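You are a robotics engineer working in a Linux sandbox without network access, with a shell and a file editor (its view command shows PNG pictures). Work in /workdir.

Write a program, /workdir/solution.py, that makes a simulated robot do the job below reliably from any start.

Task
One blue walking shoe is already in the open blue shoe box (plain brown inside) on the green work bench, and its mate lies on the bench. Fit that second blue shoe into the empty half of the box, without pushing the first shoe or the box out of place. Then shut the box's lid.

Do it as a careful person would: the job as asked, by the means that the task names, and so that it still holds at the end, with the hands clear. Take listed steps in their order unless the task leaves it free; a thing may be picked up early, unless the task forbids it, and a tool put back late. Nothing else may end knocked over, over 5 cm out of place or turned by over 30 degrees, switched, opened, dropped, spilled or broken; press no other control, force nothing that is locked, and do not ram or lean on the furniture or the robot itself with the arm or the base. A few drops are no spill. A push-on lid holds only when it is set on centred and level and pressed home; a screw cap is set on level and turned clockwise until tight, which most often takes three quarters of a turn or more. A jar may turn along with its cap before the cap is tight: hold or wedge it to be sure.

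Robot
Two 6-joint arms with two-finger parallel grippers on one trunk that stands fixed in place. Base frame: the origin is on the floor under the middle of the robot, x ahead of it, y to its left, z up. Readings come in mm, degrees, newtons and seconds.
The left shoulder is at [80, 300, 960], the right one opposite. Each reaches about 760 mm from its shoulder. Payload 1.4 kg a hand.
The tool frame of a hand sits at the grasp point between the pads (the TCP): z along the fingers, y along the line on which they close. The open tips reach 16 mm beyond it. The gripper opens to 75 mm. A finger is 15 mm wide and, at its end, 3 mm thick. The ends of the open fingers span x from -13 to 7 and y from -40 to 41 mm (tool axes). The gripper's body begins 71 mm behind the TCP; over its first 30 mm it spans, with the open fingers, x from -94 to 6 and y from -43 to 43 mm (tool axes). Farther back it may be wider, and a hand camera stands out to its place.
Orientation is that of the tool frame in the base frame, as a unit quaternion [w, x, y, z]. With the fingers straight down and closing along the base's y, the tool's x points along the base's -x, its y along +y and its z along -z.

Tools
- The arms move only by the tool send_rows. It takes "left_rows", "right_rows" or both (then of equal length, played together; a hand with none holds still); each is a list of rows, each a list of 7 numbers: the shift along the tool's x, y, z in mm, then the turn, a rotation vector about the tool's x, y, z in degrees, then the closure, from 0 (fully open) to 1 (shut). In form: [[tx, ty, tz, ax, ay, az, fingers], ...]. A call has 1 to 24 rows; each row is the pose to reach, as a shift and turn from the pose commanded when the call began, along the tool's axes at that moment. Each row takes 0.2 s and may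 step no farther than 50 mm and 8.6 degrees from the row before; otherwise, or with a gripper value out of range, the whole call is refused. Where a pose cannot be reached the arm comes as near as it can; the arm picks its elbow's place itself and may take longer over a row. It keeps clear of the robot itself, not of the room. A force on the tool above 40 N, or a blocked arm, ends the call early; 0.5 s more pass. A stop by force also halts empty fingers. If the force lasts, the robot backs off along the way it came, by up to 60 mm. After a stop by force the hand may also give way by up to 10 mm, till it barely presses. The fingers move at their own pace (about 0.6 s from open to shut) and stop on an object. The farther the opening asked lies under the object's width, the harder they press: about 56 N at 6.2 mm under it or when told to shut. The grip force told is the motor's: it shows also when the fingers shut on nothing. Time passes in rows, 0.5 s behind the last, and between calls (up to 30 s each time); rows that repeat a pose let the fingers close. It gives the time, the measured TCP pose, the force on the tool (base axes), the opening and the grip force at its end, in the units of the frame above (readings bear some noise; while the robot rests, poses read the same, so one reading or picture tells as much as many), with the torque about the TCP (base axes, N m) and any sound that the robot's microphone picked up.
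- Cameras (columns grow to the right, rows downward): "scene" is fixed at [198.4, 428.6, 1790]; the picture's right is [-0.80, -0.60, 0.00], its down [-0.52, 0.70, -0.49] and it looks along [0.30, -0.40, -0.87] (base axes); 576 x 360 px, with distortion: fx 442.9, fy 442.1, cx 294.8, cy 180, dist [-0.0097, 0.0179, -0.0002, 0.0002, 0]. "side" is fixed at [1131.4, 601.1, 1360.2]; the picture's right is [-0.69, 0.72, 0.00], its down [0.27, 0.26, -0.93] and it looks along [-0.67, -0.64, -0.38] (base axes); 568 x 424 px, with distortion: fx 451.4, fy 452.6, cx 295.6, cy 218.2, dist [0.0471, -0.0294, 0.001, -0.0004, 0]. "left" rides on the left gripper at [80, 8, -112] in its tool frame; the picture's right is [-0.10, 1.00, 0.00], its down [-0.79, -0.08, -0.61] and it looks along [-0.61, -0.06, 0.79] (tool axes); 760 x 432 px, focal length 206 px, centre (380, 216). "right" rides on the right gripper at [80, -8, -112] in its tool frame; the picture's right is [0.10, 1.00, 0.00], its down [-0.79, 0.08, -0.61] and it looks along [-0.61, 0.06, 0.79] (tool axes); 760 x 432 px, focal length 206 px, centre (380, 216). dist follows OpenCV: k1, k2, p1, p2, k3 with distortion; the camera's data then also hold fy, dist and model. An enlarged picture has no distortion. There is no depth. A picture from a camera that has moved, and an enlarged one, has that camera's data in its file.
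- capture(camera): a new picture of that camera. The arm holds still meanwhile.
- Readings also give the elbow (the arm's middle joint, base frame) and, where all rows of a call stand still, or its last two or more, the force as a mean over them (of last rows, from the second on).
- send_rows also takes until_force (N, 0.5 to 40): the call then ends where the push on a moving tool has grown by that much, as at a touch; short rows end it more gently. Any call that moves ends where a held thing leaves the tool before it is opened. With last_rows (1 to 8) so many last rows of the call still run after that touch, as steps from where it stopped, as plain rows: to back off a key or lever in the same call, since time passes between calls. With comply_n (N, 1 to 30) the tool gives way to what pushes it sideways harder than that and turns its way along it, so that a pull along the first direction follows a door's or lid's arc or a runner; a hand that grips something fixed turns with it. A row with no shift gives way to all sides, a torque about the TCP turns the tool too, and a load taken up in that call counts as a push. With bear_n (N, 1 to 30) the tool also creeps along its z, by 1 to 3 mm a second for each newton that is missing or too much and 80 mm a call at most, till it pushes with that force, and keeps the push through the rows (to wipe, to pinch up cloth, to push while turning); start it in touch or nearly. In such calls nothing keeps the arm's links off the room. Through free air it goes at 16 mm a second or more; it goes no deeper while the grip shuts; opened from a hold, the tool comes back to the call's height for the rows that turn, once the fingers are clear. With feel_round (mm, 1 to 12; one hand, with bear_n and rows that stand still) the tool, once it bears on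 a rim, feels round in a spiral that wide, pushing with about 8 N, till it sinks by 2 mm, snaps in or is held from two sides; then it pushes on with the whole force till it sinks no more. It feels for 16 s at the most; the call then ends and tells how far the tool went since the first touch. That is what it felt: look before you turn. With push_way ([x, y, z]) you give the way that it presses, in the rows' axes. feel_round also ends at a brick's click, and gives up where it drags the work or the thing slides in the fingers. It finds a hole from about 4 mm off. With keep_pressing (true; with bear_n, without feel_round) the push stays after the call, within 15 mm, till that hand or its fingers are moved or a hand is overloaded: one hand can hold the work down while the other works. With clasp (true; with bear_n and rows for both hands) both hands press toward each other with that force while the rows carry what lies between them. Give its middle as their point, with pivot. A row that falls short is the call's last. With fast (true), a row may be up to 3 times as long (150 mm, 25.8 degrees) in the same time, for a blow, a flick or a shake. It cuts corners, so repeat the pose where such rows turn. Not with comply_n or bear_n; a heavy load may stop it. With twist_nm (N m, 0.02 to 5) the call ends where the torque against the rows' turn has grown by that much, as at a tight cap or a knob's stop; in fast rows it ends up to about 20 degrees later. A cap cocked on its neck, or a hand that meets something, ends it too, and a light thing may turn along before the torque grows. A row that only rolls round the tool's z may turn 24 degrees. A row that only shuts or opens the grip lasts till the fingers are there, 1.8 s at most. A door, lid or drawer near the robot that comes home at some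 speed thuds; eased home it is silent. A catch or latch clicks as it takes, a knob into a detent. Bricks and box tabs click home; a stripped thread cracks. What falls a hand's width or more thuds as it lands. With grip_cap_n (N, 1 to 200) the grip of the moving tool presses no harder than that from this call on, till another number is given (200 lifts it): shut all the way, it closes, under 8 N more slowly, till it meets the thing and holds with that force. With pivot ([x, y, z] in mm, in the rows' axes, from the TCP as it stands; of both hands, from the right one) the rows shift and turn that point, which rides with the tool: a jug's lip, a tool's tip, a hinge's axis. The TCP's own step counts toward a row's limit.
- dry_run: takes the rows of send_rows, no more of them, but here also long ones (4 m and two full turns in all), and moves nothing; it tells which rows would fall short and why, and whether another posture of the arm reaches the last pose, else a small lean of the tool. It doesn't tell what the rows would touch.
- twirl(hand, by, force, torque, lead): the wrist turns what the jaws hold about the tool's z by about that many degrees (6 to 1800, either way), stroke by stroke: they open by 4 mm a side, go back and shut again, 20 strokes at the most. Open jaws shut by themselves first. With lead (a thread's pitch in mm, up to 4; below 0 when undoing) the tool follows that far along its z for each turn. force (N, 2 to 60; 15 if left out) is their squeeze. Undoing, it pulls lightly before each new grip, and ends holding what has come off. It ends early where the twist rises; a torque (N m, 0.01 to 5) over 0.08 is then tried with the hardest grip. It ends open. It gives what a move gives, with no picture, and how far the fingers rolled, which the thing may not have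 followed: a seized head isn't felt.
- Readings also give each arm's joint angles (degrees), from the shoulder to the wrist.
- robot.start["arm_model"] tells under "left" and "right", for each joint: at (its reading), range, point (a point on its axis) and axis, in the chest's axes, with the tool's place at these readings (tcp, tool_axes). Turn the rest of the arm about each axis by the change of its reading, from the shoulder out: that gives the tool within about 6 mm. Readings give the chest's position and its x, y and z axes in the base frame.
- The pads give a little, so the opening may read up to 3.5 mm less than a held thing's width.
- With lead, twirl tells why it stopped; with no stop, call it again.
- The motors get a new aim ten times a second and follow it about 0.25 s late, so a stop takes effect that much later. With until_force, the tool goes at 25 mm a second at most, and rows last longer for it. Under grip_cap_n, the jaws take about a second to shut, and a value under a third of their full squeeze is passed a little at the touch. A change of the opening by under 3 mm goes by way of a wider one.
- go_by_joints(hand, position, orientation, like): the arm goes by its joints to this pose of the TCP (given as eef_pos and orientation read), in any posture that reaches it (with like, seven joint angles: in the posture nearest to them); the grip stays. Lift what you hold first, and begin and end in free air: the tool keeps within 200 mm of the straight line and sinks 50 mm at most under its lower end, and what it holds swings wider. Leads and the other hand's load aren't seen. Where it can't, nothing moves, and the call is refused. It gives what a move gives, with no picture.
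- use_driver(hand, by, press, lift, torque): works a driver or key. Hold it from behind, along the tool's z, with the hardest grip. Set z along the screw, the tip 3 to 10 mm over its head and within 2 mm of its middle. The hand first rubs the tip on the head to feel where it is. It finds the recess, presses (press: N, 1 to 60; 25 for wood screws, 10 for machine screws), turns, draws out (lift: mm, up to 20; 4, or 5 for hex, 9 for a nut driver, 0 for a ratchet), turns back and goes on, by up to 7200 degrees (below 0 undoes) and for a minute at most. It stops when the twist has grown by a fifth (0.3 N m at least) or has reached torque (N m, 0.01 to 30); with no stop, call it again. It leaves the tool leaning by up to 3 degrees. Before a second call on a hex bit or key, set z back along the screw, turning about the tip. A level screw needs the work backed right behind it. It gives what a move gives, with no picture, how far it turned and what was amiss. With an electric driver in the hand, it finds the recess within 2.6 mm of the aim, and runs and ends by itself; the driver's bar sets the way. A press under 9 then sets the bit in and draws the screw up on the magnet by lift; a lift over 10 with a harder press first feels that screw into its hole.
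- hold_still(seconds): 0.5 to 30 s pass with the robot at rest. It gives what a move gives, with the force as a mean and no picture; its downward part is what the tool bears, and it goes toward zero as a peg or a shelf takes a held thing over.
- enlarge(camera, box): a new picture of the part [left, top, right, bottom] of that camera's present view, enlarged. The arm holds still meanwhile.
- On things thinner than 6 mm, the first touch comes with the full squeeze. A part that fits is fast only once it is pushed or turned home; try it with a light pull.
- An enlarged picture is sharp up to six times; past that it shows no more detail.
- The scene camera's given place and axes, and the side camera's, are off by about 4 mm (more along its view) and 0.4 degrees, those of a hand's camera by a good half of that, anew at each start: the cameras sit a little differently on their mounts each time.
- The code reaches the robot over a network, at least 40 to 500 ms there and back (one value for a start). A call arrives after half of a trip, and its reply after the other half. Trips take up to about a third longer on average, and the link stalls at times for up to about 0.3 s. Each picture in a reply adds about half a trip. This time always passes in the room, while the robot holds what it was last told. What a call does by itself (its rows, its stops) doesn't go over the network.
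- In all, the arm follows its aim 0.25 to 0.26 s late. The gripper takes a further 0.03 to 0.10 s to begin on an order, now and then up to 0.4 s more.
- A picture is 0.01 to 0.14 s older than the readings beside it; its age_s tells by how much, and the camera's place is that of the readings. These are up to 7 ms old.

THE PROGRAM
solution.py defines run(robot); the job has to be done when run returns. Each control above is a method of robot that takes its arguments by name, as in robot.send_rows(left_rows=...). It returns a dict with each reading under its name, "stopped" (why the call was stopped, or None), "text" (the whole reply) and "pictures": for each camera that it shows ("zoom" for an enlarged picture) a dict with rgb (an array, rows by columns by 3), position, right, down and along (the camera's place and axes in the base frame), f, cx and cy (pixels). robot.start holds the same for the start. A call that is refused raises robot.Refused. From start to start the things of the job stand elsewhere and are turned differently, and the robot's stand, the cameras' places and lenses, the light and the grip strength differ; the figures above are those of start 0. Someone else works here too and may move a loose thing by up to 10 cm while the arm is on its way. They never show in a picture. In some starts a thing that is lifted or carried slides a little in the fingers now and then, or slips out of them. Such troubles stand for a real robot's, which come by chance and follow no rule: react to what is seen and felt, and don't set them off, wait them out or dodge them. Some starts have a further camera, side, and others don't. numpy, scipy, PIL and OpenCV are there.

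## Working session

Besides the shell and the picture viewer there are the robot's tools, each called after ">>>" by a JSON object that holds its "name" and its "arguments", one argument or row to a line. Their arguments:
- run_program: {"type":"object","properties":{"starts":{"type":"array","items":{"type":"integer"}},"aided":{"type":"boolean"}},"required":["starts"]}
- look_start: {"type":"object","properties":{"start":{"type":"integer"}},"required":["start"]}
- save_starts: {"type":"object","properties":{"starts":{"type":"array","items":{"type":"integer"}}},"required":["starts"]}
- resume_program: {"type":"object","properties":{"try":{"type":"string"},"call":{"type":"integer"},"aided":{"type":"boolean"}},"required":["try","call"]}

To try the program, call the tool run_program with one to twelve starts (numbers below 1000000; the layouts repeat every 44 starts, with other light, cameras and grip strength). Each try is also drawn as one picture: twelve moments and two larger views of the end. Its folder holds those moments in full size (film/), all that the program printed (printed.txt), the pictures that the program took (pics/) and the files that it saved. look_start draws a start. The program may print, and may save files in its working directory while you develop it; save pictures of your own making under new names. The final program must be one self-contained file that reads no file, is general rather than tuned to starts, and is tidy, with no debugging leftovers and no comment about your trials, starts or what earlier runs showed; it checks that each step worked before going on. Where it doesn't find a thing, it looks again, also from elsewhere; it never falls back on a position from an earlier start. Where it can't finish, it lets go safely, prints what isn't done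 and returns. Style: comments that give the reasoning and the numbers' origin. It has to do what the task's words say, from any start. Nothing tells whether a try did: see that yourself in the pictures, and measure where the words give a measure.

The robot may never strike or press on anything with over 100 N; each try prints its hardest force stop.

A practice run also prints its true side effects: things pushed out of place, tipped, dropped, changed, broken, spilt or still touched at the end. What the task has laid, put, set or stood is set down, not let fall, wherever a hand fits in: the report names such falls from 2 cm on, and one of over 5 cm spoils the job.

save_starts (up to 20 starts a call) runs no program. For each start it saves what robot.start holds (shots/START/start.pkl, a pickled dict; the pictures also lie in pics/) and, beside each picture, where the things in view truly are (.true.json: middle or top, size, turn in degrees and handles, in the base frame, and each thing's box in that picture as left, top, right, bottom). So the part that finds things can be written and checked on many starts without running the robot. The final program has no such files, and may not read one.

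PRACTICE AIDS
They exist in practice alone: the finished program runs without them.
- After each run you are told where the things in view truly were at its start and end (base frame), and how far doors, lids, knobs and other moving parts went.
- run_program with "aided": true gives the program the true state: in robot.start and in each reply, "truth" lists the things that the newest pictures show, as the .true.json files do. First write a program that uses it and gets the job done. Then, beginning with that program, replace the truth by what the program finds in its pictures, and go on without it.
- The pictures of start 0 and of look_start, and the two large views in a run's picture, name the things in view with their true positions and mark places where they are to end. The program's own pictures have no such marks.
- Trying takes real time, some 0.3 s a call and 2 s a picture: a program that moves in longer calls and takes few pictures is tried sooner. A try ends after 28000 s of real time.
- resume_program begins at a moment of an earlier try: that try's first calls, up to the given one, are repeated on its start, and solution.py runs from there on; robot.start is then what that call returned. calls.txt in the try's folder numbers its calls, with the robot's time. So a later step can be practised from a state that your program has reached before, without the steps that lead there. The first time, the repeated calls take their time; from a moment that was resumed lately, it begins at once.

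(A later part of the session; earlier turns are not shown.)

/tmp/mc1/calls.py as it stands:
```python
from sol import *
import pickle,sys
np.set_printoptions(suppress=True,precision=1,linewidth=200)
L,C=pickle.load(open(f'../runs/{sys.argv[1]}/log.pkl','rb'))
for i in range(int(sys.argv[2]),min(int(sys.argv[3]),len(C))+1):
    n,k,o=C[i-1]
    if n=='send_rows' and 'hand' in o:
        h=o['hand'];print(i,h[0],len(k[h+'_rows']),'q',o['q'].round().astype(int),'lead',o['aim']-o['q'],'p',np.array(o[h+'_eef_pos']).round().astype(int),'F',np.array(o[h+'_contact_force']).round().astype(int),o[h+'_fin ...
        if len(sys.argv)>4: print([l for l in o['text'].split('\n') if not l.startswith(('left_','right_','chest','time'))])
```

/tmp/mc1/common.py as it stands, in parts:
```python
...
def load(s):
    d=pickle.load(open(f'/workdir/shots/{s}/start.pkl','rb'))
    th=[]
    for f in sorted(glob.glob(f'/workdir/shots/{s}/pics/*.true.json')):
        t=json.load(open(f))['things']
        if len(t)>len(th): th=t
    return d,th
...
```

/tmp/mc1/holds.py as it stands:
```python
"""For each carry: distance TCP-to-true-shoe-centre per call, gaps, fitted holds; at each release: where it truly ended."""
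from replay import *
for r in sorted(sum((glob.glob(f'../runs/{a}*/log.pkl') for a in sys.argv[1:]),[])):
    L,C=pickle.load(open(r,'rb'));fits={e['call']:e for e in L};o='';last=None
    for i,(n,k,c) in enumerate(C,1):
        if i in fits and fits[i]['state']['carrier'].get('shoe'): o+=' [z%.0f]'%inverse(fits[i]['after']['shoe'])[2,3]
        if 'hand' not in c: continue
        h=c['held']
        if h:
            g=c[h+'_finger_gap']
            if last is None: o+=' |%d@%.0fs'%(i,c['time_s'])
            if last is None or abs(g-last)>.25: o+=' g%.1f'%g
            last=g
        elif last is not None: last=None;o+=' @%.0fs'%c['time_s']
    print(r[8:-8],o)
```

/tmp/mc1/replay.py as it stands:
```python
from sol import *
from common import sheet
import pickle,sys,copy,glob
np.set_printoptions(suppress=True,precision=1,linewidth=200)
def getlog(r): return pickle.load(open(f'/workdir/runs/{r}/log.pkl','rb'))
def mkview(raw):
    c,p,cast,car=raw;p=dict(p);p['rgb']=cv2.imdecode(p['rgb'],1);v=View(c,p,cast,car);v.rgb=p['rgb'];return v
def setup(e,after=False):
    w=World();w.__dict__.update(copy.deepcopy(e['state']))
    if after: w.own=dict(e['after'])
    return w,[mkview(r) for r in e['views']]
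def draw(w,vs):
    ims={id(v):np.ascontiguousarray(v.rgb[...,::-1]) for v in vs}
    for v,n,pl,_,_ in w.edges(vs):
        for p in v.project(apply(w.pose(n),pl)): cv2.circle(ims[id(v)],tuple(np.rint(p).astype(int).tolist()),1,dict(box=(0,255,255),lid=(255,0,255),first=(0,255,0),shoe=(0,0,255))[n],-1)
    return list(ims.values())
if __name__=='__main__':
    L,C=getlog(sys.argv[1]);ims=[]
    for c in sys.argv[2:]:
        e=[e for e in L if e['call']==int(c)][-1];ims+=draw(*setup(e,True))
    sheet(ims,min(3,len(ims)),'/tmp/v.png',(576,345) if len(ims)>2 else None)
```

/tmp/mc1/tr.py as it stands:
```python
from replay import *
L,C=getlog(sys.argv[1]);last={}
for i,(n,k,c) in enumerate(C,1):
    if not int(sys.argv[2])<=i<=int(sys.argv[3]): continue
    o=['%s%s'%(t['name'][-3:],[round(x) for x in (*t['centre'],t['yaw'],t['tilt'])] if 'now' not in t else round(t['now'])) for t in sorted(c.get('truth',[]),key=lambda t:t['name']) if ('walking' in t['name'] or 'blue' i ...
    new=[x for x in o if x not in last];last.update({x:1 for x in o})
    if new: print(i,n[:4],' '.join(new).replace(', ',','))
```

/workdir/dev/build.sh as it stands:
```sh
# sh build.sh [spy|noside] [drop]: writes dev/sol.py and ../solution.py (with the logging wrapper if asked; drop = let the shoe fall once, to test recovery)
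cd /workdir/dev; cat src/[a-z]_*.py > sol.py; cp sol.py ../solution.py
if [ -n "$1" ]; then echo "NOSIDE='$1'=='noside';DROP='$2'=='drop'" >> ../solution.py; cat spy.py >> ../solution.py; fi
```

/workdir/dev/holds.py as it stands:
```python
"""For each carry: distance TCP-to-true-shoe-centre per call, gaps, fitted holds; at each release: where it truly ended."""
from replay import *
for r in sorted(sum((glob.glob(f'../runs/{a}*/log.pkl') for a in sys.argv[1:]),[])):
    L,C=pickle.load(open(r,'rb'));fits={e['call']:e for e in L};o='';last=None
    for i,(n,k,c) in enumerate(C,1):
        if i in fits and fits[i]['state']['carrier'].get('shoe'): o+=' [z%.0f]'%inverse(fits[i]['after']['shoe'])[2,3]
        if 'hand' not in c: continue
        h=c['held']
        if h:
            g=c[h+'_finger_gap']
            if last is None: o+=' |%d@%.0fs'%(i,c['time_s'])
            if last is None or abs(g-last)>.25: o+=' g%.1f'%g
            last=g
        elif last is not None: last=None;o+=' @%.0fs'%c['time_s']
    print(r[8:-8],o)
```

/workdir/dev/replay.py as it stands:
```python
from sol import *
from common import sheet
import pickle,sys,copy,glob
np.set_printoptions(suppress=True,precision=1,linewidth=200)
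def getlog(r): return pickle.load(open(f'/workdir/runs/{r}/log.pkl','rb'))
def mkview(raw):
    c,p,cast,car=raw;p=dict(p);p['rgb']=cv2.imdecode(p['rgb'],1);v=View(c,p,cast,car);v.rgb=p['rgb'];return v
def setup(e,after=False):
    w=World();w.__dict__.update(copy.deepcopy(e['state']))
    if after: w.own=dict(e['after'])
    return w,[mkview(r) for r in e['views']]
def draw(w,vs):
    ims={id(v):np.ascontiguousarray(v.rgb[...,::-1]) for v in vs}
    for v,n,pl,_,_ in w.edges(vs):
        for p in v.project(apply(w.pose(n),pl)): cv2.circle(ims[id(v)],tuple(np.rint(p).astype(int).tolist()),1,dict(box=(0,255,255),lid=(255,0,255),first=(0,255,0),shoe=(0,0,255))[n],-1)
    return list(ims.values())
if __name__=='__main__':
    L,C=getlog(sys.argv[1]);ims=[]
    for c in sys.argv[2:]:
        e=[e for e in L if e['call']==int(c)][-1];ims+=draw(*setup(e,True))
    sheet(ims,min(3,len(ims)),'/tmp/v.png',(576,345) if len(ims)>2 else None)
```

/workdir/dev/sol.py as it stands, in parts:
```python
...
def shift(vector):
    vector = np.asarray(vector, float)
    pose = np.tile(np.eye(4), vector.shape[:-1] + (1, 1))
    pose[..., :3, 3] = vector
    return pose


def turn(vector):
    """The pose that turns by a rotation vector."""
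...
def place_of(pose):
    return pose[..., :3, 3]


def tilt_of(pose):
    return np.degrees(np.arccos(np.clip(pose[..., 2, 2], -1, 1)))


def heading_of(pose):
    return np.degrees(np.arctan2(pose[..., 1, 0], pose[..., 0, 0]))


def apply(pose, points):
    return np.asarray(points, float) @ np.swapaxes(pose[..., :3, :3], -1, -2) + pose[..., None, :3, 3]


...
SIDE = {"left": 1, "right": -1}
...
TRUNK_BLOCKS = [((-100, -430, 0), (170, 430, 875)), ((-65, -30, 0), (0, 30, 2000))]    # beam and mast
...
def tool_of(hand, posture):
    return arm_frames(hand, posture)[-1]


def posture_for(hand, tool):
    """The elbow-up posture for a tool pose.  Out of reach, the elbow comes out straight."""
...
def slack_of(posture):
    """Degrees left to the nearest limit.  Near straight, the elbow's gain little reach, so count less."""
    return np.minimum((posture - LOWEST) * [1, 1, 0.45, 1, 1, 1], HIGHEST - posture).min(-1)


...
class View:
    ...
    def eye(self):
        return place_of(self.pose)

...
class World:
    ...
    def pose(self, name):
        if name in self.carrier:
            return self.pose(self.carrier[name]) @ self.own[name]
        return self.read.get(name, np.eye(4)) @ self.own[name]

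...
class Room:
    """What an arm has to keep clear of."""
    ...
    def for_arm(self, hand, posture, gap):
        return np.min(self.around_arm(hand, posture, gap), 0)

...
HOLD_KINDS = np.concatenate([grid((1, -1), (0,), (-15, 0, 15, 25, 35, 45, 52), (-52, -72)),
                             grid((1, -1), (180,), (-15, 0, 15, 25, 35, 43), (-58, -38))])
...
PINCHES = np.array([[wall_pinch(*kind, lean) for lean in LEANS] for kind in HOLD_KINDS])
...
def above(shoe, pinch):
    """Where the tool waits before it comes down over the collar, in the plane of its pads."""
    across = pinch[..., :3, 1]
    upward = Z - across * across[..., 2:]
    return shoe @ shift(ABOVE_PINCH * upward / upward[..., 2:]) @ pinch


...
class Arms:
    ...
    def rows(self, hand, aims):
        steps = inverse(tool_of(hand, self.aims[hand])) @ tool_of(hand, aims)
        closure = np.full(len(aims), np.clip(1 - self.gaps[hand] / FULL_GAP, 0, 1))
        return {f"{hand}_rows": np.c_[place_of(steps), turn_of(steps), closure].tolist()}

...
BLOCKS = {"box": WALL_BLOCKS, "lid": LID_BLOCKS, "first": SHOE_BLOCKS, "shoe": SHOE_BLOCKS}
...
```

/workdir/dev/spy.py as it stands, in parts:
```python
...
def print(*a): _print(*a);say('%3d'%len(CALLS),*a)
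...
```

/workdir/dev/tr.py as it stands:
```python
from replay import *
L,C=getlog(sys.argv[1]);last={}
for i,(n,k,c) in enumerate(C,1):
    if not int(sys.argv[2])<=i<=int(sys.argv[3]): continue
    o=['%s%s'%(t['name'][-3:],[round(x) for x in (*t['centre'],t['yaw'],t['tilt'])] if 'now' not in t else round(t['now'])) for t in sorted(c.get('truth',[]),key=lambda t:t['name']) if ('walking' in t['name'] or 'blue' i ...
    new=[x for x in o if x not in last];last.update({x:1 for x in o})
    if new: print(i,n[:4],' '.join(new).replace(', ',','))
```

View /workdir/runs/013_start51/film.png

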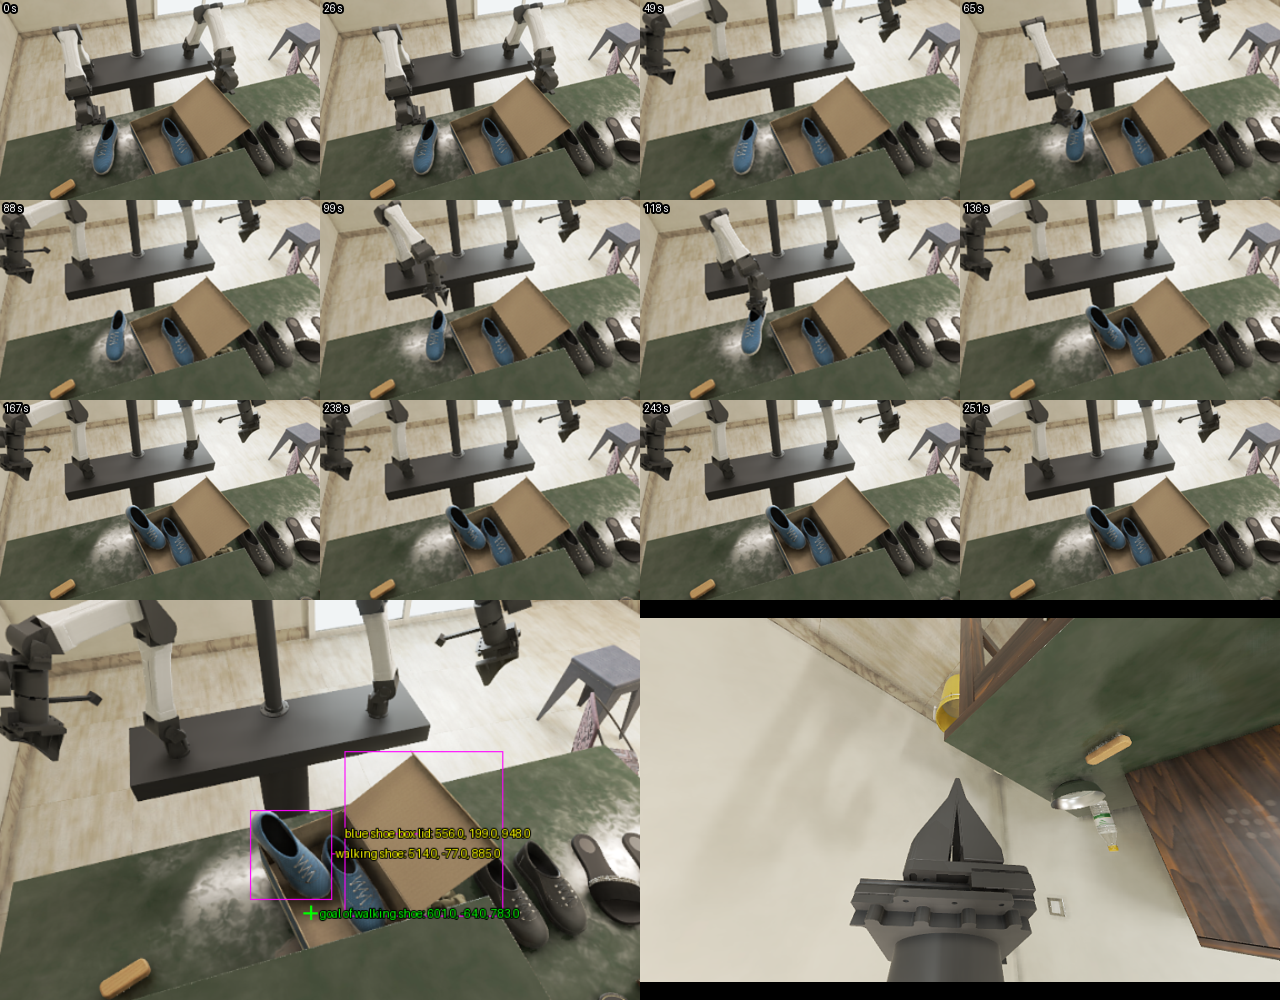

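```bash
cd /workdir/dev; export OMP_NUM_THREADS=1 OPENBLAS_NUM_THREADS=1; sh build.sh; cat > x1.py <<'E'
from replay import *
L,C=getlog('013_start51');e=L[-1];w,vs=setup(e,True)
sh=w.pose('shoe');print(sh,tilt_of(sh),heading_of(sh))
things=w.things()
blocks = [(pose, BLOCKS[name]) for name, (_, pose) in things.items() if name!='shoe']
outline = np.concatenate([apply(pose, mesh.points) for mesh, pose in things.values()])
room=Room([(np.eye(4), TRUNK_BLOCKS)] + blocks, outline)
for h in SIDE:
    a=posture_for(h,sh@PINCHES);b=posture_for(h,above(sh,PINCHES))
    print(h);print(np.c_[HOLD_KINDS,slack_of(a),slack_of(b),room.for_arm(h,a,42)].round())
E
python x1.py; python calls.py 013_start53 57 72 t; python tr.py 013_start53 50 140
```

```text
[[  0.7  -0.4   0.6 485.3]
 [  0.4   0.9   0.1 -78.3]
 [ -0.6   0.2   0.8 855.2]
 [  0.    0.    0.    1. ]] 39.716213635056995 33.392748405796496
left
[[  1.   0. -15. -52. -44. -52. -59. -20. -47. -55. -62. -28. -10.  -9.  -7.  -4.]
 [  1.   0. -15. -72. -44. -53. -60. -19. -48. -56. -63. -28.  -3.   1.  -4.   5.]
 [  1.   0.   0. -52. -36. -45. -52. -11. -39. -47. -55. -19. -10.  -2.  -3.  11.]
 [  1.   0.   0. -72. -36. -46. -53. -12. -40. -48. -55. -19.  -6.   9.  10.  24.]
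 [  1.   0.  15. -52. -29. -38. -46.  -6. -33. -41. -48. -13.   4.  -8.   4.  12.]
 [  1.   0.  15. -72. -30. -39. -47.  -7. -33. -42. -49. -13.  13.   5.  16.  24.]
 [  1.   0.  25. -52. -26. -34. -41.  -6. -29. -36. -43. -10.  10.  -0.   1.   8.]
 [  1.   0.  25. -72. -27. -35. -43.  -6. -30. -37. -44. -11.  21.  10.  14.  25.]
 [  1.   0.  35. -52. -22. -30. -37.  -6. -25. -32. -39.  -7.  11.  12.   3.  10.]
 [  1.   0.  35. -72. -24. -32. -38.  -6. -26. -33. -40.  -9.  26.  21.  16.  24.]
 [  1.   0.  45. -52. -19. -26. -33.  -6. -21. -28. -34.  -6.  12.  15.  14.  13.]
 [  1.   0.  45. -72. -21. -28. -34.  -6. -23. -29. -35.  -7.  27.  29.  24.  25.]
 [  1.   0.  52. -52. -17. -24. -29.  -6. -19. -25. -30.  -6.  10.  15.  18.  15.]
 [  1.   0.  52. -72. -18. -25. -31.  -6. -20. -26. -32.  -6.  25.  30.  32.  26.]
 [ -1.   0. -15. -52. -31. -18.  -6. -52. -36. -25. -13. -55. -12.  -8.  -8.  -8.]
 [ -1.   0. -15. -72. -32. -17.  -6. -53. -37. -25. -12. -56. -14. -15.  -5.  -5.]
 [ -1.   0.   0. -52. -23. -10.  -6. -45. -28. -16.  -6. -47. -13.  -6.  -2.  -3.]
 [ -1.   0.   0. -72. -24. -10.  -6. -46. -28. -17.  -6. -48.  -1.   6.  10.   8.]
 [ -1.   0.  15. -52. -17.  -6.  -6. -38. -21. -11.  -6. -41.  -1.   1.  -4.   3.]
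 [ -1.   0.  15. -72. -18.  -6.  -6. -39. -22. -12.  -6. -41.   8.  12.  10.  12.]
 [ -1.   0.  25. -52. -14.  -6.  -6. -34. -18.  -8.  -6. -36.  -3.  -5.  -4.  -4.]
 [ -1.   0.  25. -72. -15.  -6.  -6. -35. -19.  -9.  -6. -37.  12.   8.   6.   8.]
 [ -1.   0.  35. -52. -12.  -6.  -6. -30. -15.  -6.  -6. -32.   3.  -3.   0.  -7.]
 [ -1.   0.  35. -72. -13.  -6.  -6. -31. -16.  -7.  -6. -33.  14.   2.   7.   6.]
 [ -1.   0.  45. -52.  -9.  -6.  -6. -26. -12.  -6.  -6. -28.  -3.  -2.   5.   4.]
 [ -1.   0.  45. -72. -11.  -6.  -6. -28. -14.  -6.  -6. -29.  12.   1.   7.  14.]
 [ -1.   0.  52. -52.  -8.  -6.  -6. -23. -11.  -6.  -6. -25.  -2.  -4.   7.   9.]
 [ -1.   0.  52. -72. -10.  -6.  -6. -25. -12.  -6.  -6. -26.  11.   1.   7.  22.]
 [  1. 180. -15. -58. -32. -42. -50.  -7. -35. -44. -51. -14.  37.  49.  28.  16.]
 [  1. 180. -15. -38. -31. -41. -49.  -6. -34. -43. -50. -13.  23.  35.  30.   2.]
 [  1. 180.   0. -58. -39. -49. -56. -12. -42. -51. -58. -20.  25.  13.   6.  18.]
 [  1. 180.   0. -38. -38. -48. -56. -12. -42. -50. -58. -20.  14.   5.  -2.   8.]
 [  1. 180.  15. -58. -48. -57. -64. -22. -51. -59. -66. -31.  -7. -18. -11.  25.]
 [  1. 180.  15. -38. -47. -56. -63. -22. -51. -59. -65. -31. -14. -14.  -8.  10.]
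 [  1. 180.  25. -58. -55. -63. -69. -32. -59. -66. -72. -41. -17.  -7.  -3.   7.]
 [  1. 180.  25. -38. -54. -62. -69. -32. -58. -65. -71. -41. -14.  -7.  -5.  -5.]
 [  1. 180.  35. -58. -63. -70. -76. -46. -67. -73. -78. -55. -13.  -2.  -9. -16.]
 [  1. 180.  35. -38. -63. -69. -75. -47. -66. -72. -77. -55.  -7.  -7. -12. -20.]
 [  1. 180.  43. -58. -71. -76. -81. -61. -75. -79. -84. -69. -10.  -2. -17. -27.]
 [  1. 180.  43. -38. -70. -75. -80. -61. -74. -78. -83. -68. -12. -10. -17. -19.]
 [ -1. 180. -15. -58. -19.  -6.  -6. -41. -23. -12.  -6. -44.  20.  -0.  -0.  39.]
 [ -1. 180. -15. -38. -18.  -6.  -6. -41. -22. -11.  -6. -43.   5.  -5.   2.  31.]
 [ -1. 180.   0. -58. -25. -11.  -6. -48. -30. -18.  -6. -51.  25.  11.   3.  11.]
 [ -1. 180.   0. -38. -25. -11.  -6. -48. -30. -18.  -6. -50.  12.  -1.  -2.   3.]
 [ -1. 180.  15. -58. -34. -19.  -6. -56. -39. -27. -14. -59.   1.  11.  13.  -7.]
 [ -1. 180.  15. -38. -34. -20.  -6. -56. -39. -28. -14. -58.  -9.   1.  -0. -12.]
 [ -1. 180.  25. -58. -43. -29. -10. -62. -48. -37. -25. -65. -19. -12.  -3. -18.]
 [ -1. 180.  25. -38. -43. -29. -12. -62. -48. -38. -26. -65. -24. -23. -14. -12.]
 [ -1. 180.  35. -58. -54. -43. -27. -70. -59. -51. -43. -72. -10. -32. -26. -12.]
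 [ -1. 180.  35. -38. -53. -43. -30. -69. -58. -51. -44. -72. -17. -40. -37. -15.]
 [ -1. 180.  43. -58. -64. -58. -52. -76. -69. -65. -63. -79. -12. -17. -36. -22.]
 [ -1. 180.  43. -38. -64. -58. -53. -75. -68. -65. -63. -78.  -6. -24. -45. -21.]]
right
[[  1.   0. -15. -52. -49. -52. -56. -48. -53. -56. -60. -51.  -8. -10. -28.  -7.]
 [  1.   0. -15. -72. -50. -53. -57. -49. -54. -57. -61. -53.   2.  -2. -18.   3.]
 [  1.   0.   0. -52. -39. -41. -44. -37. -42. -45. -48. -41.  -4.  -7.  -9.   4.]
 [  1.   0.   0. -72. -40. -42. -45. -39. -44. -46. -50. -42.   4.  -4.  -7.  14.]
 [  1.   0.  15. -52. -28. -29. -30. -27. -32. -33. -36. -30.   4.   4.   5.  11.]
 [  1.   0.  15. -72. -30. -31. -32. -28. -33. -35. -37. -32.   3.   4.   6.  11.]
 [  1.   0.  25. -52. -21. -21. -21. -20. -24. -25. -26. -23.  10.   9.  10.   9.]
 [  1.   0.  25. -72. -23. -23. -23. -21. -26. -27. -28. -25.  10.  12.  19.  18.]
 [  1.   0.  35. -52. -13. -13. -11. -12. -16. -17. -17. -16.  10.  12.  21.  13.]
 [  1.   0.  35. -72. -15. -15.  -7. -14. -18. -19. -19. -17.  24.  26.  32.  28.]
 [  1.   0.  45. -52.   4.   8.  12.   5.  -8.  -8.  -7.  -8.  32.  27.  27.  26.]
 [  1.   0.  45. -72.   8.  11.  14.   9. -10. -10.  -9. -10.  34.  30.  32.  34.]
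 [  1.   0.  52. -52.  14.  16.  19.  14.  -6.  -6.  -6.  -6.  33.  29.  28.  26.]
 [  1.   0.  52. -72.  16.  18.  20.  16.  -6.  -6.   1.  -6.  34.  31.  32.  34.]
 [ -1.   0. -15. -52. -47. -46. -46. -53. -50. -50. -51. -56. -12. -10.  -6. -17.]
 [ -1.   0. -15. -72. -48. -47. -47. -54. -52. -51. -52. -57.  -5.  -3.  -1.  -9.]
 [ -1.   0.   0. -52. -37. -36. -35. -42. -40. -40. -40. -46.  -3. -10.  -9.  -1.]
 [ -1.   0.   0. -72. -38. -37. -36. -44. -42. -41. -41. -47.   8.   2.  -2.   9.]
 [ -1.   0.  15. -52. -27. -25. -24. -31. -30. -29. -29. -35.  12.   8.   5.   1.]
 [ -1.   0.  15. -72. -28. -27. -25. -33. -32. -30. -30. -36.  11.  19.  18.   1.]
 [ -1.   0.  25. -52. -20. -18. -16. -23. -23. -22. -21. -27.   7.   3.  -1.   2.]
 [ -1.   0.  25. -72. -22. -20. -18. -25. -25. -23. -23. -28.  18.  13.  11.   7.]
 [ -1.   0.  35. -52. -13. -11.  -9. -14. -16. -14. -13. -18.   6.  13.  17.  -4.]
 [ -1.   0.  35. -72. -15. -13.  -2. -16. -17. -16. -15. -20.  21.  23.  25.  11.]
 [ -1.   0.  45. -52.   5.   8.  12.   6.  -8.  -7.  -6.  -9.  12.  18.  20.   4.]
 [ -1.   0.  45. -72.   8.  11.  14.   9. -10.  -9.  -7. -12.  26.  28.  25.  17.]
 [ -1.   0.  52. -52.  14.  16.  18.  15.  -6.  -6.  -6.  -6.  12.  18.  21.   4.]
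 [ -1.   0.  52. -72.  16.  18.  20.  17.  -6.  -6.   0.  -6.  26.  29.  26.  17.]
 [  1. 180. -15. -58. -58. -57. -57. -59. -56. -54. -52. -60.  16.  16.  22.  20.]
 [  1. 180. -15. -38. -58. -58. -57. -59. -56. -54. -52. -60.   3.   4.  10.   4.]
 [  1. 180.   0. -58. -54. -49. -51. -62. -52. -52. -56. -61.  32.  32.  32.  29.]
 [  1. 180.   0. -38. -54. -50. -50. -62. -53. -50. -54. -61.  21.  19.  19.  19.]
 [  1. 180.  15. -58. -56. -59. -63. -59. -60. -63. -67. -59.  23.  18.  17.  23.]
 [  1. 180.  15. -38. -55. -58. -62. -59. -58. -61. -65. -59.  26.  21.  19.  19.]
 [  1. 180.  25. -58. -63. -66. -70. -62. -66. -69. -73. -65.  15.  10.   8.  11.]
 [  1. 180.  25. -38. -62. -65. -69. -60. -65. -68. -72. -64.  16.  11.   2.  13.]
 [  1. 180.  35. -58. -70. -72. -76. -68. -73. -76. -79. -72.  -7.  -1.  -6.  -9.]
 [  1. 180.  35. -38. -68. -71. -75. -67. -72. -74. -78. -71.  -6.  -7. -17.  -8.]
 [  1. 180.  43. -58. -75. -77. -81. -74. -78. -80. -84. -78. -11. -16. -21. -12.]
 [  1. 180.  43. -38. -74. -76. -80. -73. -77. -79. -83. -76. -11. -19. -31. -13.]
 [ -1. 180. -15. -58. -52. -52. -51. -50. -52. -54. -54. -47.  14.  16.  19.   3.]
 [ -1. 180. -15. -38. -52. -52. -51. -51. -52. -54. -54. -48.   2.   7.  11.  -5.]
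 [ -1. 180.   0. -58. -53. -56. -58. -49. -53. -57. -61. -53.  27.  26.  17.  23.]
 [ -1. 180.   0. -38. -53. -56. -58. -48. -53. -57. -61. -51.  16.  14.   7.  10.]
 [ -1. 180.  15. -58. -54. -60. -59. -60. -57. -61. -58. -63.  24.  23.  25.  -4.]
 [ -1. 180.  15. -38. -54. -60. -59. -58. -56. -61. -57. -62.  26.  26.  28.  -1.]
 [ -1. 180.  25. -58. -61. -62. -61. -66. -64. -64. -65. -69.  15.  13.  13.  -4.]
 [ -1. 180.  25. -38. -59. -62. -60. -65. -63. -63. -64. -68.  16.  14.  14.  -5.]
 [ -1. 180.  35. -58. -67. -67. -68. -72. -71. -71. -72. -75.   4.   7.   8.  -4.]
 [ -1. 180.  35. -38. -66. -66. -67. -71. -70. -70. -71. -74.   4.   7.   8.  -5.]
 [ -1. 180.  43. -58. -73. -72. -74. -77. -76. -76. -78. -80. -16. -11.  -3. -13.]
 [ -1. 180.  43. -38. -71. -71. -72. -76. -75. -75. -77. -79. -16. -11.  -4. -13.]]
57 r 1 q [-31  20 105  37 -22 107] lead [-0.3 -0.7 -0.6  0.2  0.4 -0.1] p [ 422 -543  893] F [-1  1 -3] 41.9 
["right joints allow a turn about the tool's z of: [10.0, -230.0]"]
58 r 7 q [-32  28 105  27 -21 106] lead [ 0.1  0.7 -0.  -0.3 -0.   0.3] p [ 439 -564  848] F [-4  3  1] 41.9 
["right joints allow a turn about the tool's z of: [10.0, -230.0]"]
59 r 2 q [-32  29 105  26 -21 106] lead [ 0.2  0.8  0.1  0.  -0.4  0.1] p [ 438 -562  836] F [-2  0  2] 41.9 
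["right joints allow a turn about the tool's z of: [10.0, -230.0]"]
60 r 5 q [-32  29 105  27 -21 106] lead [ 0.1  0.9  0.4 -1.  -0.3  0.3] p [ 437 -560  837] F [-2  0  4] 6.2 
["right joints allow a turn about the tool's z of: [10.0, -230.0]"]
61 r 7 q [-32  26 100  38 -21 106] lead [ 0.2 -1.4 -0.7 -0.3 -0.5  0.2] p [ 431 -558  872] F [ 0  0 -4] 6.2 
["right joints allow a turn about the tool's z of: [10.0, -230.0]"]
62 r 3 q [-32  24  98  39 -22 106] lead [ 0.2 -1.5 -0.6 -0.5 -0.2  0.2] p [ 436 -561  895] F [ 2 -1 -4] 6.2 
["right joints allow a turn about the tool's z of: [10.0, -230.0]"]
67 r 24 q [-34  41  59  87   2 114] lead [0. 0. 0. 0. 0. 0.] p [ 445 -505  936] F [-6  4 -3] 6.2 
['right hand out of reach, approached as far as the arm can: row 12 (row 12: joint 4 at its end (1 is at the shoulder); short by 4.0 mm and 2.0 degrees)', "right joints allow a turn about the tool's z of: [0.0, 0.0]"]
68 r 13 q [-29  24  98  37 -14  94] lead [-0.1 -0.2  1.4 -2.1 -0.9 -0.9] p [ 461 -518  894] F [-3  3 -1] 6.2 
["right joints allow a turn about the tool's z of: [20.0, -220.0]"]
50 send lid150 hoe[446,-505,819,41,0]
60 send hoe[447,-508,820,43,2]
61 send hoe[441,-505,855,43,1]
62 send hoe[446,-510,876,43,2]
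67 send hoe[464,-456,949,31,32]
68 send hoe[458,-465,879,60,2]
69 hold hoe[457,-465,878,60,2]
73 send hoe[452,-467,821,59,1]
74 send hoe[452,-467,821,60,1]
75 send hoe[452,-467,820,60,1]
76 send hoe[450,-467,819,60,0]
77 send hoe[452,-469,819,61,0]
104 send hoe[459,-467,826,53,11]
105 send hoe[462,-464,848,53,13]
106 send hoe[463,-464,880,53,12]
107 hold hoe[463,-465,880,53,11]
111 send box[516,-26,833,8,0] hoe[547,-252,943,121,17] hoe[512,27,823,8,0]
112 send hoe[525,-92,947,-174,2]
113 hold hoe[525,-91,947,-174,2]
117 send hoe[521,-76,952,-172,1]
118 send hoe[523,-75,949,-172,1]
119 hold hoe[524,-75,950,-172,1]
123 send hoe[524,-74,891,-172,0]
124 send hoe[523,-74,885,-172,0]
126 enla hoe[523,-75,885,-172,0]
129 send hoe[524,-77,835,-170,4]
130 send box[516,-26,833,7,0] hoe[525,-76,828,-169,4] hoe[512,27,823,7,0]
131 send hoe[525,-76,828,-170,3]
132 send hoe[527,-76,823,-169,0]
```

```bash
cd /workdir/dev; export OMP_NUM_THREADS=1 OPENBLAS_NUM_THREADS=1; cat > x1.py <<'E'
from replay import *
L,C=getlog('013_start53')
aim=C[61][2]['aim'];rows=np.array(C[66][1]['right_rows'])
T=tool_of('right',aim)@shift(rows[:,:3])@turn(rows[:,3:6])
print(aim);print(np.c_[posture_for('right',T),place_of(T)]);print(C[66][2]['text'])
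E
python x1.py; python - <<'E'
import pickle
d=pickle.load(open('/workdir/shots/0/start.pkl','rb'))
for j in d['arm_model']['right']['joints'] if 'joints' in d['arm_model']['right'] else d['arm_model']['right'].items(): print(j)
E
```

```text
[-31.8  22.4  97.7  38.2 -21.8 106.3]
[[ -30.    20.8   98.1   41.3  -20.7  106.9  441.8 -542.5  915.5]
 [ -28.2   19.9   97.3   45.8  -19.7  107.3  438.9 -522.1  918.9]
 [ -27.3   20.4   95.4   50.9  -18.3  107.6  434.6 -507.2  919.6]
 [ -27.    21.7   92.7   55.9  -16.5  107.9  431.  -497.3  919.1]
 [ -27.7   24.    89.1   60.3  -14.3  108.5  429.9 -494.9  917.6]
 [ -29.1   27.1   84.5   64.2  -11.7  109.2  432.2 -499.5  916.7]
 [ -30.4   30.1   79.7   68.5   -9.   109.9  434.7 -502.7  917.9]
 [ -31.4   32.8   74.8   73.    -6.4  110.7  436.4 -503.7  920.7]
 [ -32.3   35.4   69.9   77.7   -3.7  111.5  438.  -503.2  925. ]
 [ -33.1   38.1   64.7   82.4   -0.8  112.3  440.9 -502.9  930.6]
 [ -34.    41.1   58.8   86.5    2.4  113.2  447.6 -504.3  937.1]
 [ -34.7   43.7   53.6   91.1    5.2  114.1  449.9 -502.9  942.8]
 [ -35.3   46.3   49.1   95.8    7.7  114.8  449.4 -500.   946.7]
 [ -35.8   49.    44.9  100.2    9.8  115.4  448.  -496.8  947.7]
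 [ -36.3   51.9   41.2  104.1   11.6  116.   446.3 -493.9  945.1]
 [ -36.7   55.    37.9  107.7   13.1  116.5  444.4 -491.3  939.1]
 [ -37.1   58.4   34.9  110.8   14.4  116.9  442.2 -489.   930.6]
 [ -37.4   61.8   32.   113.9   15.6  117.3  439.7 -486.8  920.8]
 [ -37.8   65.4   29.   116.9   16.7  117.7  436.9 -484.7  910.6]
 [ -38.2   69.1   25.6  120.1   17.8  118.1  433.9 -482.8  901. ]
 [ -38.7   73.    21.6  123.6   19.   118.5  430.8 -481.2  892.5]
 [ -39.2   76.7   18.3  126.7   20.1  118.9  426.9 -479.4  883. ]
 [ -39.9   80.2   15.6  129.4   21.   119.3  422.1 -478.5  872.9]
 [ -40.8   82.9   14.4  131.2   21.9  119.7  416.3 -479.1  862.5]]
time_s: 111.6
left_eef_pos: [215.7, 524.5, 1041.7]
left_orientation: [0.189, -0.449, 0.867, 0.101]
left_contact_force: [1.4, 0.6, 0.4]
left_moment: [0.0, 0.0, 0.0]
left_finger_gap: 75.0
left_grip_force: 0.0
left_joint angles: [-55.1, -11.5, 0.0, 101.7, 65.1, 90.1, -0.4]
left_elbow: [41.0, 273.1, 1219.0]
right_eef_pos: [445.0, -504.7, 935.6]
right_orientation: [-0.061, 0.959, 0.276, -0.023]
right_contact_force: [-5.5, 4.4, -2.8]
right_moment: [-0.22, 0.05, 0.06]
right_finger_gap: 6.2
right_grip_force: 52.8
right_joint angles: [-34.2, 41.1, 0.0, 59.1, 86.9, 87.6, 113.5]
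right_elbow: [219.8, -409.1, 1159.0]
right hand out of reach, approached as far as the arm can: row 12 (row 12: joint 4 at its end (1 is at the shoulder); short by 4.0 mm and 2.0 degrees)
right joints allow a turn about the tool's z of: [0.0, 0.0]
chest position: [-0.0, 0.1, 959.9]
chest axes: [[1.0, 0.0, 0.0], [0.0, 1.0, 0.0], [0.0, 0.0, 1.0]]
('at', [0.29, 26.83, 0.0, 93.3, 60.02, 89.71, -0.25])
('range', [[-148.0, 173.0], [-88.0, 118.0], [0.0, 0.0], [2.0, 175.0], [-88.0, 88.0], [2.0, 178.0], [-118.0, 118.0]])
('point', [[60.0, -300.0, -40.9], [80.0, -299.9, 0.0], [80.0, -299.9, 0.0], [199.2, -299.3, 235.6], [441.2, -298.1, 164.5], [480.5, -297.9, 90.4], [440.9, -297.9, 55.2]])
('axis', [[0.0, 0.0, 1.0], [-0.005, 1.0, 0.0], [0.0, 0.0, 0.0], [-0.005, 1.0, 0.0], [-0.005, 1.0, 0.0], [-1.0, -0.005, 0.0027], [-0.0027, 0.005, -1.0]])
('slides', [False, False, False, False, False, False, False])
('tcp', [396.5, -297.7, -75.7])
('tool_axes', [[-1.0, -0.0094, 0.0026], [-0.0093, 0.9999, 0.0051], [-0.0027, 0.005, -1.0]])
```

```bash
cd /workdir/runs; for s in 54; do echo == $s; cut -c1-120 013_start$s/dbg.txt | grep -v "look sc"; done; cd ../dev; python holds.py 013; python tr.py 013_start54 50 330 | cut -c1-100 | tr '\n' ';'
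```

```text
== 54
  5 look box[ 0.7 -3.4  0.7] lid+1 sc.bo=0.79/103 si.bo=0.50/214
 10 look box[-0.8 -6.2  0.1] lid+1 shoe[-2.  -1.5  0.   0.4  0. ] sc.bo=0.36/46 sc.sh=0.75/195 si.bo=0.32/79 si.sh=0.58/
route 0.5 right [1,0,25,-72,7.0] None 851
 29 look box[ 0.5 -3.3  0.2] lid+1 shoe[-1.4 -1.5  0.   0.   0. ] sc.bo=0.71/57 sc.sh=0.78/291 si.bo=0.32/78 si.sh=0.56/
 37 look box[-0.2 -2.7  0.2] lid+1 shoe[-1.7 -1.4  0.  -0.   0. ] sc.bo=0.73/56 sc.sh=0.78/255 si.bo=0.32/79 si.sh=0.51/
 47 look box[ 1.  -2.8 -0. ] lid+1 shoe[-1.6 -0.5  0.7  0.3  1.1] sc.bo=0.50/26 sc.sh=0.74/206 si.bo=0.42/44 si.sh=0.38/
 52 Looking again: DEV DROP.
route 4.4 right [-1,180,25,-38,22] (array([ 480., -380.]), -100) 902
route 4.4 right [-1,180,25,-38,22] (array([ 480., -380.]), -100) 959
 70 look box[ 0.3 -2.6 -0.1] lid+1 shoe[ 1.8 -1.3  0.   0.1  0. ] sc.bo=0.56/20 sc.sh=0.78/251 si.bo=0.28/51 si.sh=0.04/
 76 look box[ 0.2 -2.1 -0.1] lid+1 shoe[ 0.6 -1.6  0.   0.2  0. ] sc.bo=0.54/20 sc.sh=0.79/218 si.bo=0.28/50 si.sh=0.04/
 87 look box[ 0.5 -3.7 -0. ] lid+1 shoe[ 0.7  1.8  3.2 -0.2 -0.4] sc.sh=0.75/188 si.bo=0.46/16 si.sh=0.11/123 ri.sh=0.65
 94 look box[ 0.7 -1.7  0.4] lid+1 shoe[-4.5 -1.9  4.6 -0.6  0. ] sc.sh=0.74/153 si.sh=0.38/216 ri.bo=0.76/38 ri.sh=0.67
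route 0.5 right [1,0,25,-72,7.0] None 899
118 look box[-1.1 -3.6  0. ] lid+1 shoe[-1.4 -3.8  0.  -0.6  0. ] sc.bo=0.82/21 sc.sh=0.78/239 si.bo=0.41/49 si.sh=0.51/
124 look box[-1.  -3.7  0. ] lid+1 shoe[-1.9 -3.5  0.  -0.9  0. ] sc.bo=0.87/19 sc.sh=0.76/209 si.bo=0.43/48 si.sh=0.48/
134 look box[-1.5 -7.4  0.9] lid+1 shoe[-8.8 -3.6 55.8 -0.2  2.5] sc.sh=0.09/212 si.bo=0.38/13 si.sh=0.07/163 ri.sh=0.16
134 Looking again: the shoe slipped out of the fingers.
135 Looking again: the right arm did not get there (stopped in row 1 (right hand): the held thing left the tool; the com
route 0.8 right [1,0,25,-52,7.0] None 874
153 look box[ 0.2 -3.2 -0.2] lid+1 shoe[-0.7 -3.8  0.  -0.1  0. ] sc.bo=0.89/25 sc.sh=0.76/259 si.bo=0.51/57 si.sh=0.49/
159 look box[-0.2 -2.6 -0.2] lid+1 shoe[-0.6 -4.1  0.  -0.2  0. ] sc.bo=0.91/22 sc.sh=0.75/244 si.bo=0.52/57 si.sh=0.48/
171 look box[ 0.2 -4.8 -0.2] lid+1 shoe[2.2 1.6 2.5 0.4 1. ] sc.sh=0.73/227 si.bo=0.39/18 si.sh=0.38/173 ri.sh=0.67/145
177 look box[ 0.2 -2.1  0.7] lid+1 shoe[-1.3 -1.1  0.8  0.3  0.6] sc.bo=0.83/89 sc.sh=0.86/99 si.bo=0.53/183 si.sh=0.55/
183 look box[ 0.5 -2.5  0.7] lid+1 shoe[-1.1 -0.1  0.3 -0.4  0. ] sc.bo=0.84/88 sc.sh=0.85/101 si.bo=0.52/175 si.sh=0.56
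189 look box[ 0.3 -2.9  0.6] lid+1 shoe[-1.8  0.1  1.2  0.2  0.2] sc.bo=0.84/108 sc.sh=0.88/112 si.bo=0.47/181 si.sh=0.7
201 look box[ 0.4 -1.4  0.6] lid+1 shoe[-1.4 -0.6  0.  -0.4  0. ] sc.bo=0.86/95 sc.sh=0.78/75 si.bo=0.45/186 si.sh=0.68/
205 look box[ 0.8 -2.3  0.6] lid+1 shoe[-1.4 -1.6  0.  -0.5  0. ] sc.bo=0.87/124 sc.sh=0.79/97 si.bo=0.44/203 si.sh=0.71
216 look box[ 1.7 -2.8  0.3] lid+1 shoe[-0.9 -1.7  0.  -0.3  0. ] sc.bo=0.83/119 sc.sh=0.80/94 si.bo=0.45/139 si.sh=0.69
# 219 ['heard: thud']
225 look box[-3.6 -9.2  0.4] lid+0 shoe[ 4.9 -0.7  0.  -1.5  0. ] sc.bo=0.83/152 si.bo=0.62/239
229 look box[-0.2 -4.2  0.4] lid-1 shoe[ 1.2 -9.   0.  -2.5  0. ] sc.bo=0.87/171 si.bo=0.56/247
234 Done: both shoes are in the box, and its lid is shut.
cpu 164 calls 234
013_start51  |61@117s g6.0 [z44] g30.0 g0.0 @136s
013_start52  |34@74s g6.8 [z44] g6.1 g30.3 g0.0 @96s |76@214s g5.8 [z56] [z54] @236s |116@276s g6.5 [z44] [z45] [z45] [z45] @315s
013_start53  |61@100s g6.2 [z47] [z47] @125s |105@158s g7.4 [z50] [z52] [z53] [z52] g6.5 @188s
013_start54  |42@96s g8.0 [z43] g30.0 g0.0 @122s |82@180s g8.2 [z42] [z41] @209s |130@268s g0.0 [z47] @273s |166@331s g6.0 [z56] g5.6 [z56] [z56] [z56] @368s
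013_start55  |69@129s g7.6 [z43] g29.7 g9.0 [z47] @162s |130@261s g7.6 [z45] [z45] [z45] [z44] @286s
013_start56  |35@70s g6.8 g6.5 [z45] g29.4 g0.0 @88s
50 hold box[611,13,833,9,0] lid150 hoe[526,-347,886,66,76];51 send hoe[567,-378,819,66,0];81 send hoe[566,-377,820,67,2];82 send hoe[551,-375,839,68,3];83 send hoe[563,-376,876,68,2];88 send hoe[464,-334,923,127,21] hoe[605,65,823,9,0];89 send hoe[450,-393,938,-166,22];90 send hoe[488,-379,898,-100,13];95 send hoe[481,-375,820,-100,1];96 send hoe[482,-375,819,-100,0];97 send hoe[482,-376,819,-101,0];98 send hoe[482,-376,819,-100,0];99 send hoe[481,-375,819,-99,0];129 send hoe[475,-373,820,-105,1];130 send hoe[480,-360,819,-106,0];166 send hoe[476,-359,851,-107,3];167 send hoe[481,-356,866,-107,2];168 hold hoe[481,-356,867,-107,2];172 send hoe[543,-218,962,-52,9];173 send hoe[613,-53,984,4,14];174 hold hoe[613,-52,984,4,14];177 capt hoe[613,-52,983,4,14];178 send hoe[620,-35,973,8,15];179 send hoe[623,-30,979,8,16];182 enla hoe[623,-30,979,9,16];184 send hoe[617,-33,905,9,8];185 send hoe[617,-35,900,9,8];186 hold hoe[617,-35,899,9,8];190 send hoe[616,-37,843,9,3];191 send hoe[615,-38,841,9,3];192 send hoe[612,-39,825,9,2];194 send hoe[612,-40,823,9,0];218 send lid104;219 send lid0;
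```

```bash
cd /workdir/dev; export OMP_NUM_THREADS=1 OPENBLAS_NUM_THREADS=1; python calls.py 013_start54 125 136; python calls.py 013_start54 160 168; python replay.py 013_start54 124 134; python holds.py 010 011 012 | cut -c1-200; for s in 55 56; do python tr.py 013_start$s 30 330 | tail -4; done
```

```text
125 r 7 q [  2  45  77  58 -25 106] lead [-0.1  0.3 -0.1  0.4  0.2  0. ] p [ 519 -312  822] F [ 5  1 -1] 42.0 
126 r 1 q [  2  46  77  58 -25 106] lead [-0.  -0.2 -0.2  0.3 -0.1  0. ] p [ 517 -312  822] F [-7  0  0] 42.0 
127 r 1 q [  3  45  77  58 -25 106] lead [-0.  -0.5 -0.3  0.2 -0.4  0.2] p [ 518 -311  823] F [-5 -1 -1] 42.0 
128 r 1 q [  2  45  77  58 -25 106] lead [ 0.  -0.7 -0.2  0.3 -0.3  0. ] p [ 520 -313  825] F [10  1 -2] 42.0 
129 r 5 q [  2  45  77  59 -25 106] lead [ 0.  -0.5 -0.3 -0.1  0.1  0.4] p [ 518 -314  826] F [3 2 0] 7.0 
130 r 7 q [  3  42  69  69 -25 106] lead [-0.1 -0.5 -1.1  0.8  0.  -0.1] p [ 520 -310  883] F [-4  0 -3] 0.0 
135 r 13 q [  3  42  69  69 -25 106] lead [0. 0. 0. 0. 0. 0.] p [ 521 -311  884] F [0 0 0] 0.0 stopped in row 1 (right hand): the held thing left the tool;
136 r 13 q [-55 -12 102  65   0   0] lead [-0.2 -0.3 -0.   0.4  0.4 -0.3] p [ 217 -524 1041] F [ 4 -2  4] 0.0 
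160 r 1 q [  2  43  68  73 -25 113] lead [-0.2 -0.3 -1.   0.8  0.   0.2] p [ 511 -319  878] F [9 2 0] 41.6 
161 r 2 q [  2  43  67  74 -25 113] lead [-0.  -0.7 -0.5  0.4 -0.2  0.3] p [ 512 -319  885] F [-2 -1 -2] 41.6 
162 r 7 q [  2  46  72  63 -25 113] lead [-0.1  0.7  0.2 -0.  -0.4  0.1] p [ 526 -320  840] F [0 1 1] 41.6 
163 r 2 q [  2  47  73  63 -25 113] lead [ 0.   0.5 -0.   0.1 -0.5 -0. ] p [ 519 -321  824] F [-9  1  1] 41.6 
164 r 1 q [  2  47  73  63 -25 112] lead [-0.1  0.1  0.1 -0.1 -0.5  0.2] p [ 519 -320  824] F [-7 -1 -1] 41.6 
165 r 5 q [  2  47  73  63 -25 112] lead [ 0.   0.1  0.3  0.1 -0.2  0. ] p [ 521 -321  825] F [-3  0  1] 7.0 
166 r 7 q [  2  46  66  74 -25 113] lead [-0.1 -1.3 -1.2  1.2 -0.  -0. ] p [ 515 -320  869] F [-3  0 -4] 6.0 
167 r 2 q [  2  45  63  75 -25 112] lead [-0.1 -2.   0.   0.3 -0.6 -0.1] p [ 521 -319  887] F [ 8  1 -3] 6.0 
010_start0  |47@117s g8.0 [z42] @137s |89@185s g3.6 [z50] g2.4 [z66] [z67] [z66] @230s
010_start1  |50@87s g7.3 g7.0 [z46] [z46] [z46] [z48] @112s
010_start10  |24@57s g8.0 [z43] [z43] [z43] [z43] @82s
010_start16  |31@92s g5.2 [z53] [z55] [z56] [z55] g4.3 @129s
010_start19  |49@87s g7.4 [z48] g6.6 [z48]
010_start20  |76@129s g7.0 [z47] [z44] [z44] [z44] @166s
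010_start26  |26@66s g7.1 [z46] [z47] [z47] [z46] @106s
010_start5  |27@61s g5.8 [z48] [z47] [z47] [z47] @92s
010_start8  |24@57s g6.7 [z44] [z44] [z44] [z45] @82s
010_start9  |26@72s g6.5 [z45] g4.8 [z46] [z46] [z46] g4.4 @112s
011_start11  |27@58s g7.2 [z43] [z44] [z44] [z43] @84s
011_start12  |26@55s g5.2 [z44] [z44] [z44] g4.7 [z45] @84s
011_start19  |66@109s g6.2 [z47] [z47] [z47] [z48] @147s
011_start21  |36@79s g5.8 [z47] [z48] [z49] [z48] @110s
011_start23  |45@116s g7.7 [z43] g7.3 [z42] [z42] [z41] [z42] [z41] [z40] [z43] [z43] [z41] @209s
011_start27  |53@113s g6.6 [z47] [z49] [z49] [z49] @154s
011_start28  |45@104s g6.6 [z46] [z49] @131s |84@176s g7.0 [z46] [z47] [z47] [z45] @225s
011_start30  |24@55s g7.0 [z45] [z46] @83s |66@120s g7.0 [z44] g6.7 [z44] [z44] [z44] @149s
012_start14  |44@94s g4.8 [z46] [z47] [z46] [z46] @121s
012_start15  |39@93s g7.4 g0.0 @101s |62@132s g7.4 [z41] [z40] [z41] [z40] @161s
012_start18  |26@52s g7.6 [z46] [z46] [z46] [z45] @81s
012_start22  |27@52s g7.6 [z49] [z50] [z51] [z51] @83s
012_start24  |30@59s g4.8 [z56] [z57] [z58] [z58] @88s
012_start25  |44@96s g7.3 [z43] g0.0 @110s |73@149s g8.1 g7.6 [z47] g7.3 [z50] [z50] [z50] @181s
012_start29  |48@99s g7.5 [z47] [z46] [z46] [z47] @137s
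012_start31  |26@55s g4.4 [z46] g4.0 [z50] [z51] [z51] @83s
012_start44  |60@124s g6.5 [z46] [z47] @146s |106@205s g7.1 [z46] [z47] [z47] [z47] @241s
012_start63  |46@85s g7.4 [z44] [z44] [z44] [z45] @129s
154 send hoe[490,-14,830,-9,4]
155 send hoe[493,-13,823,-9,0]
194 send lid104
195 send lid0
41 send hoe[529,-60,975,-16,22]
43 send hoe[541,30,820,-22,98] hoe[595,101,823,-29,0]
76 send lid101
77 send lid0
```

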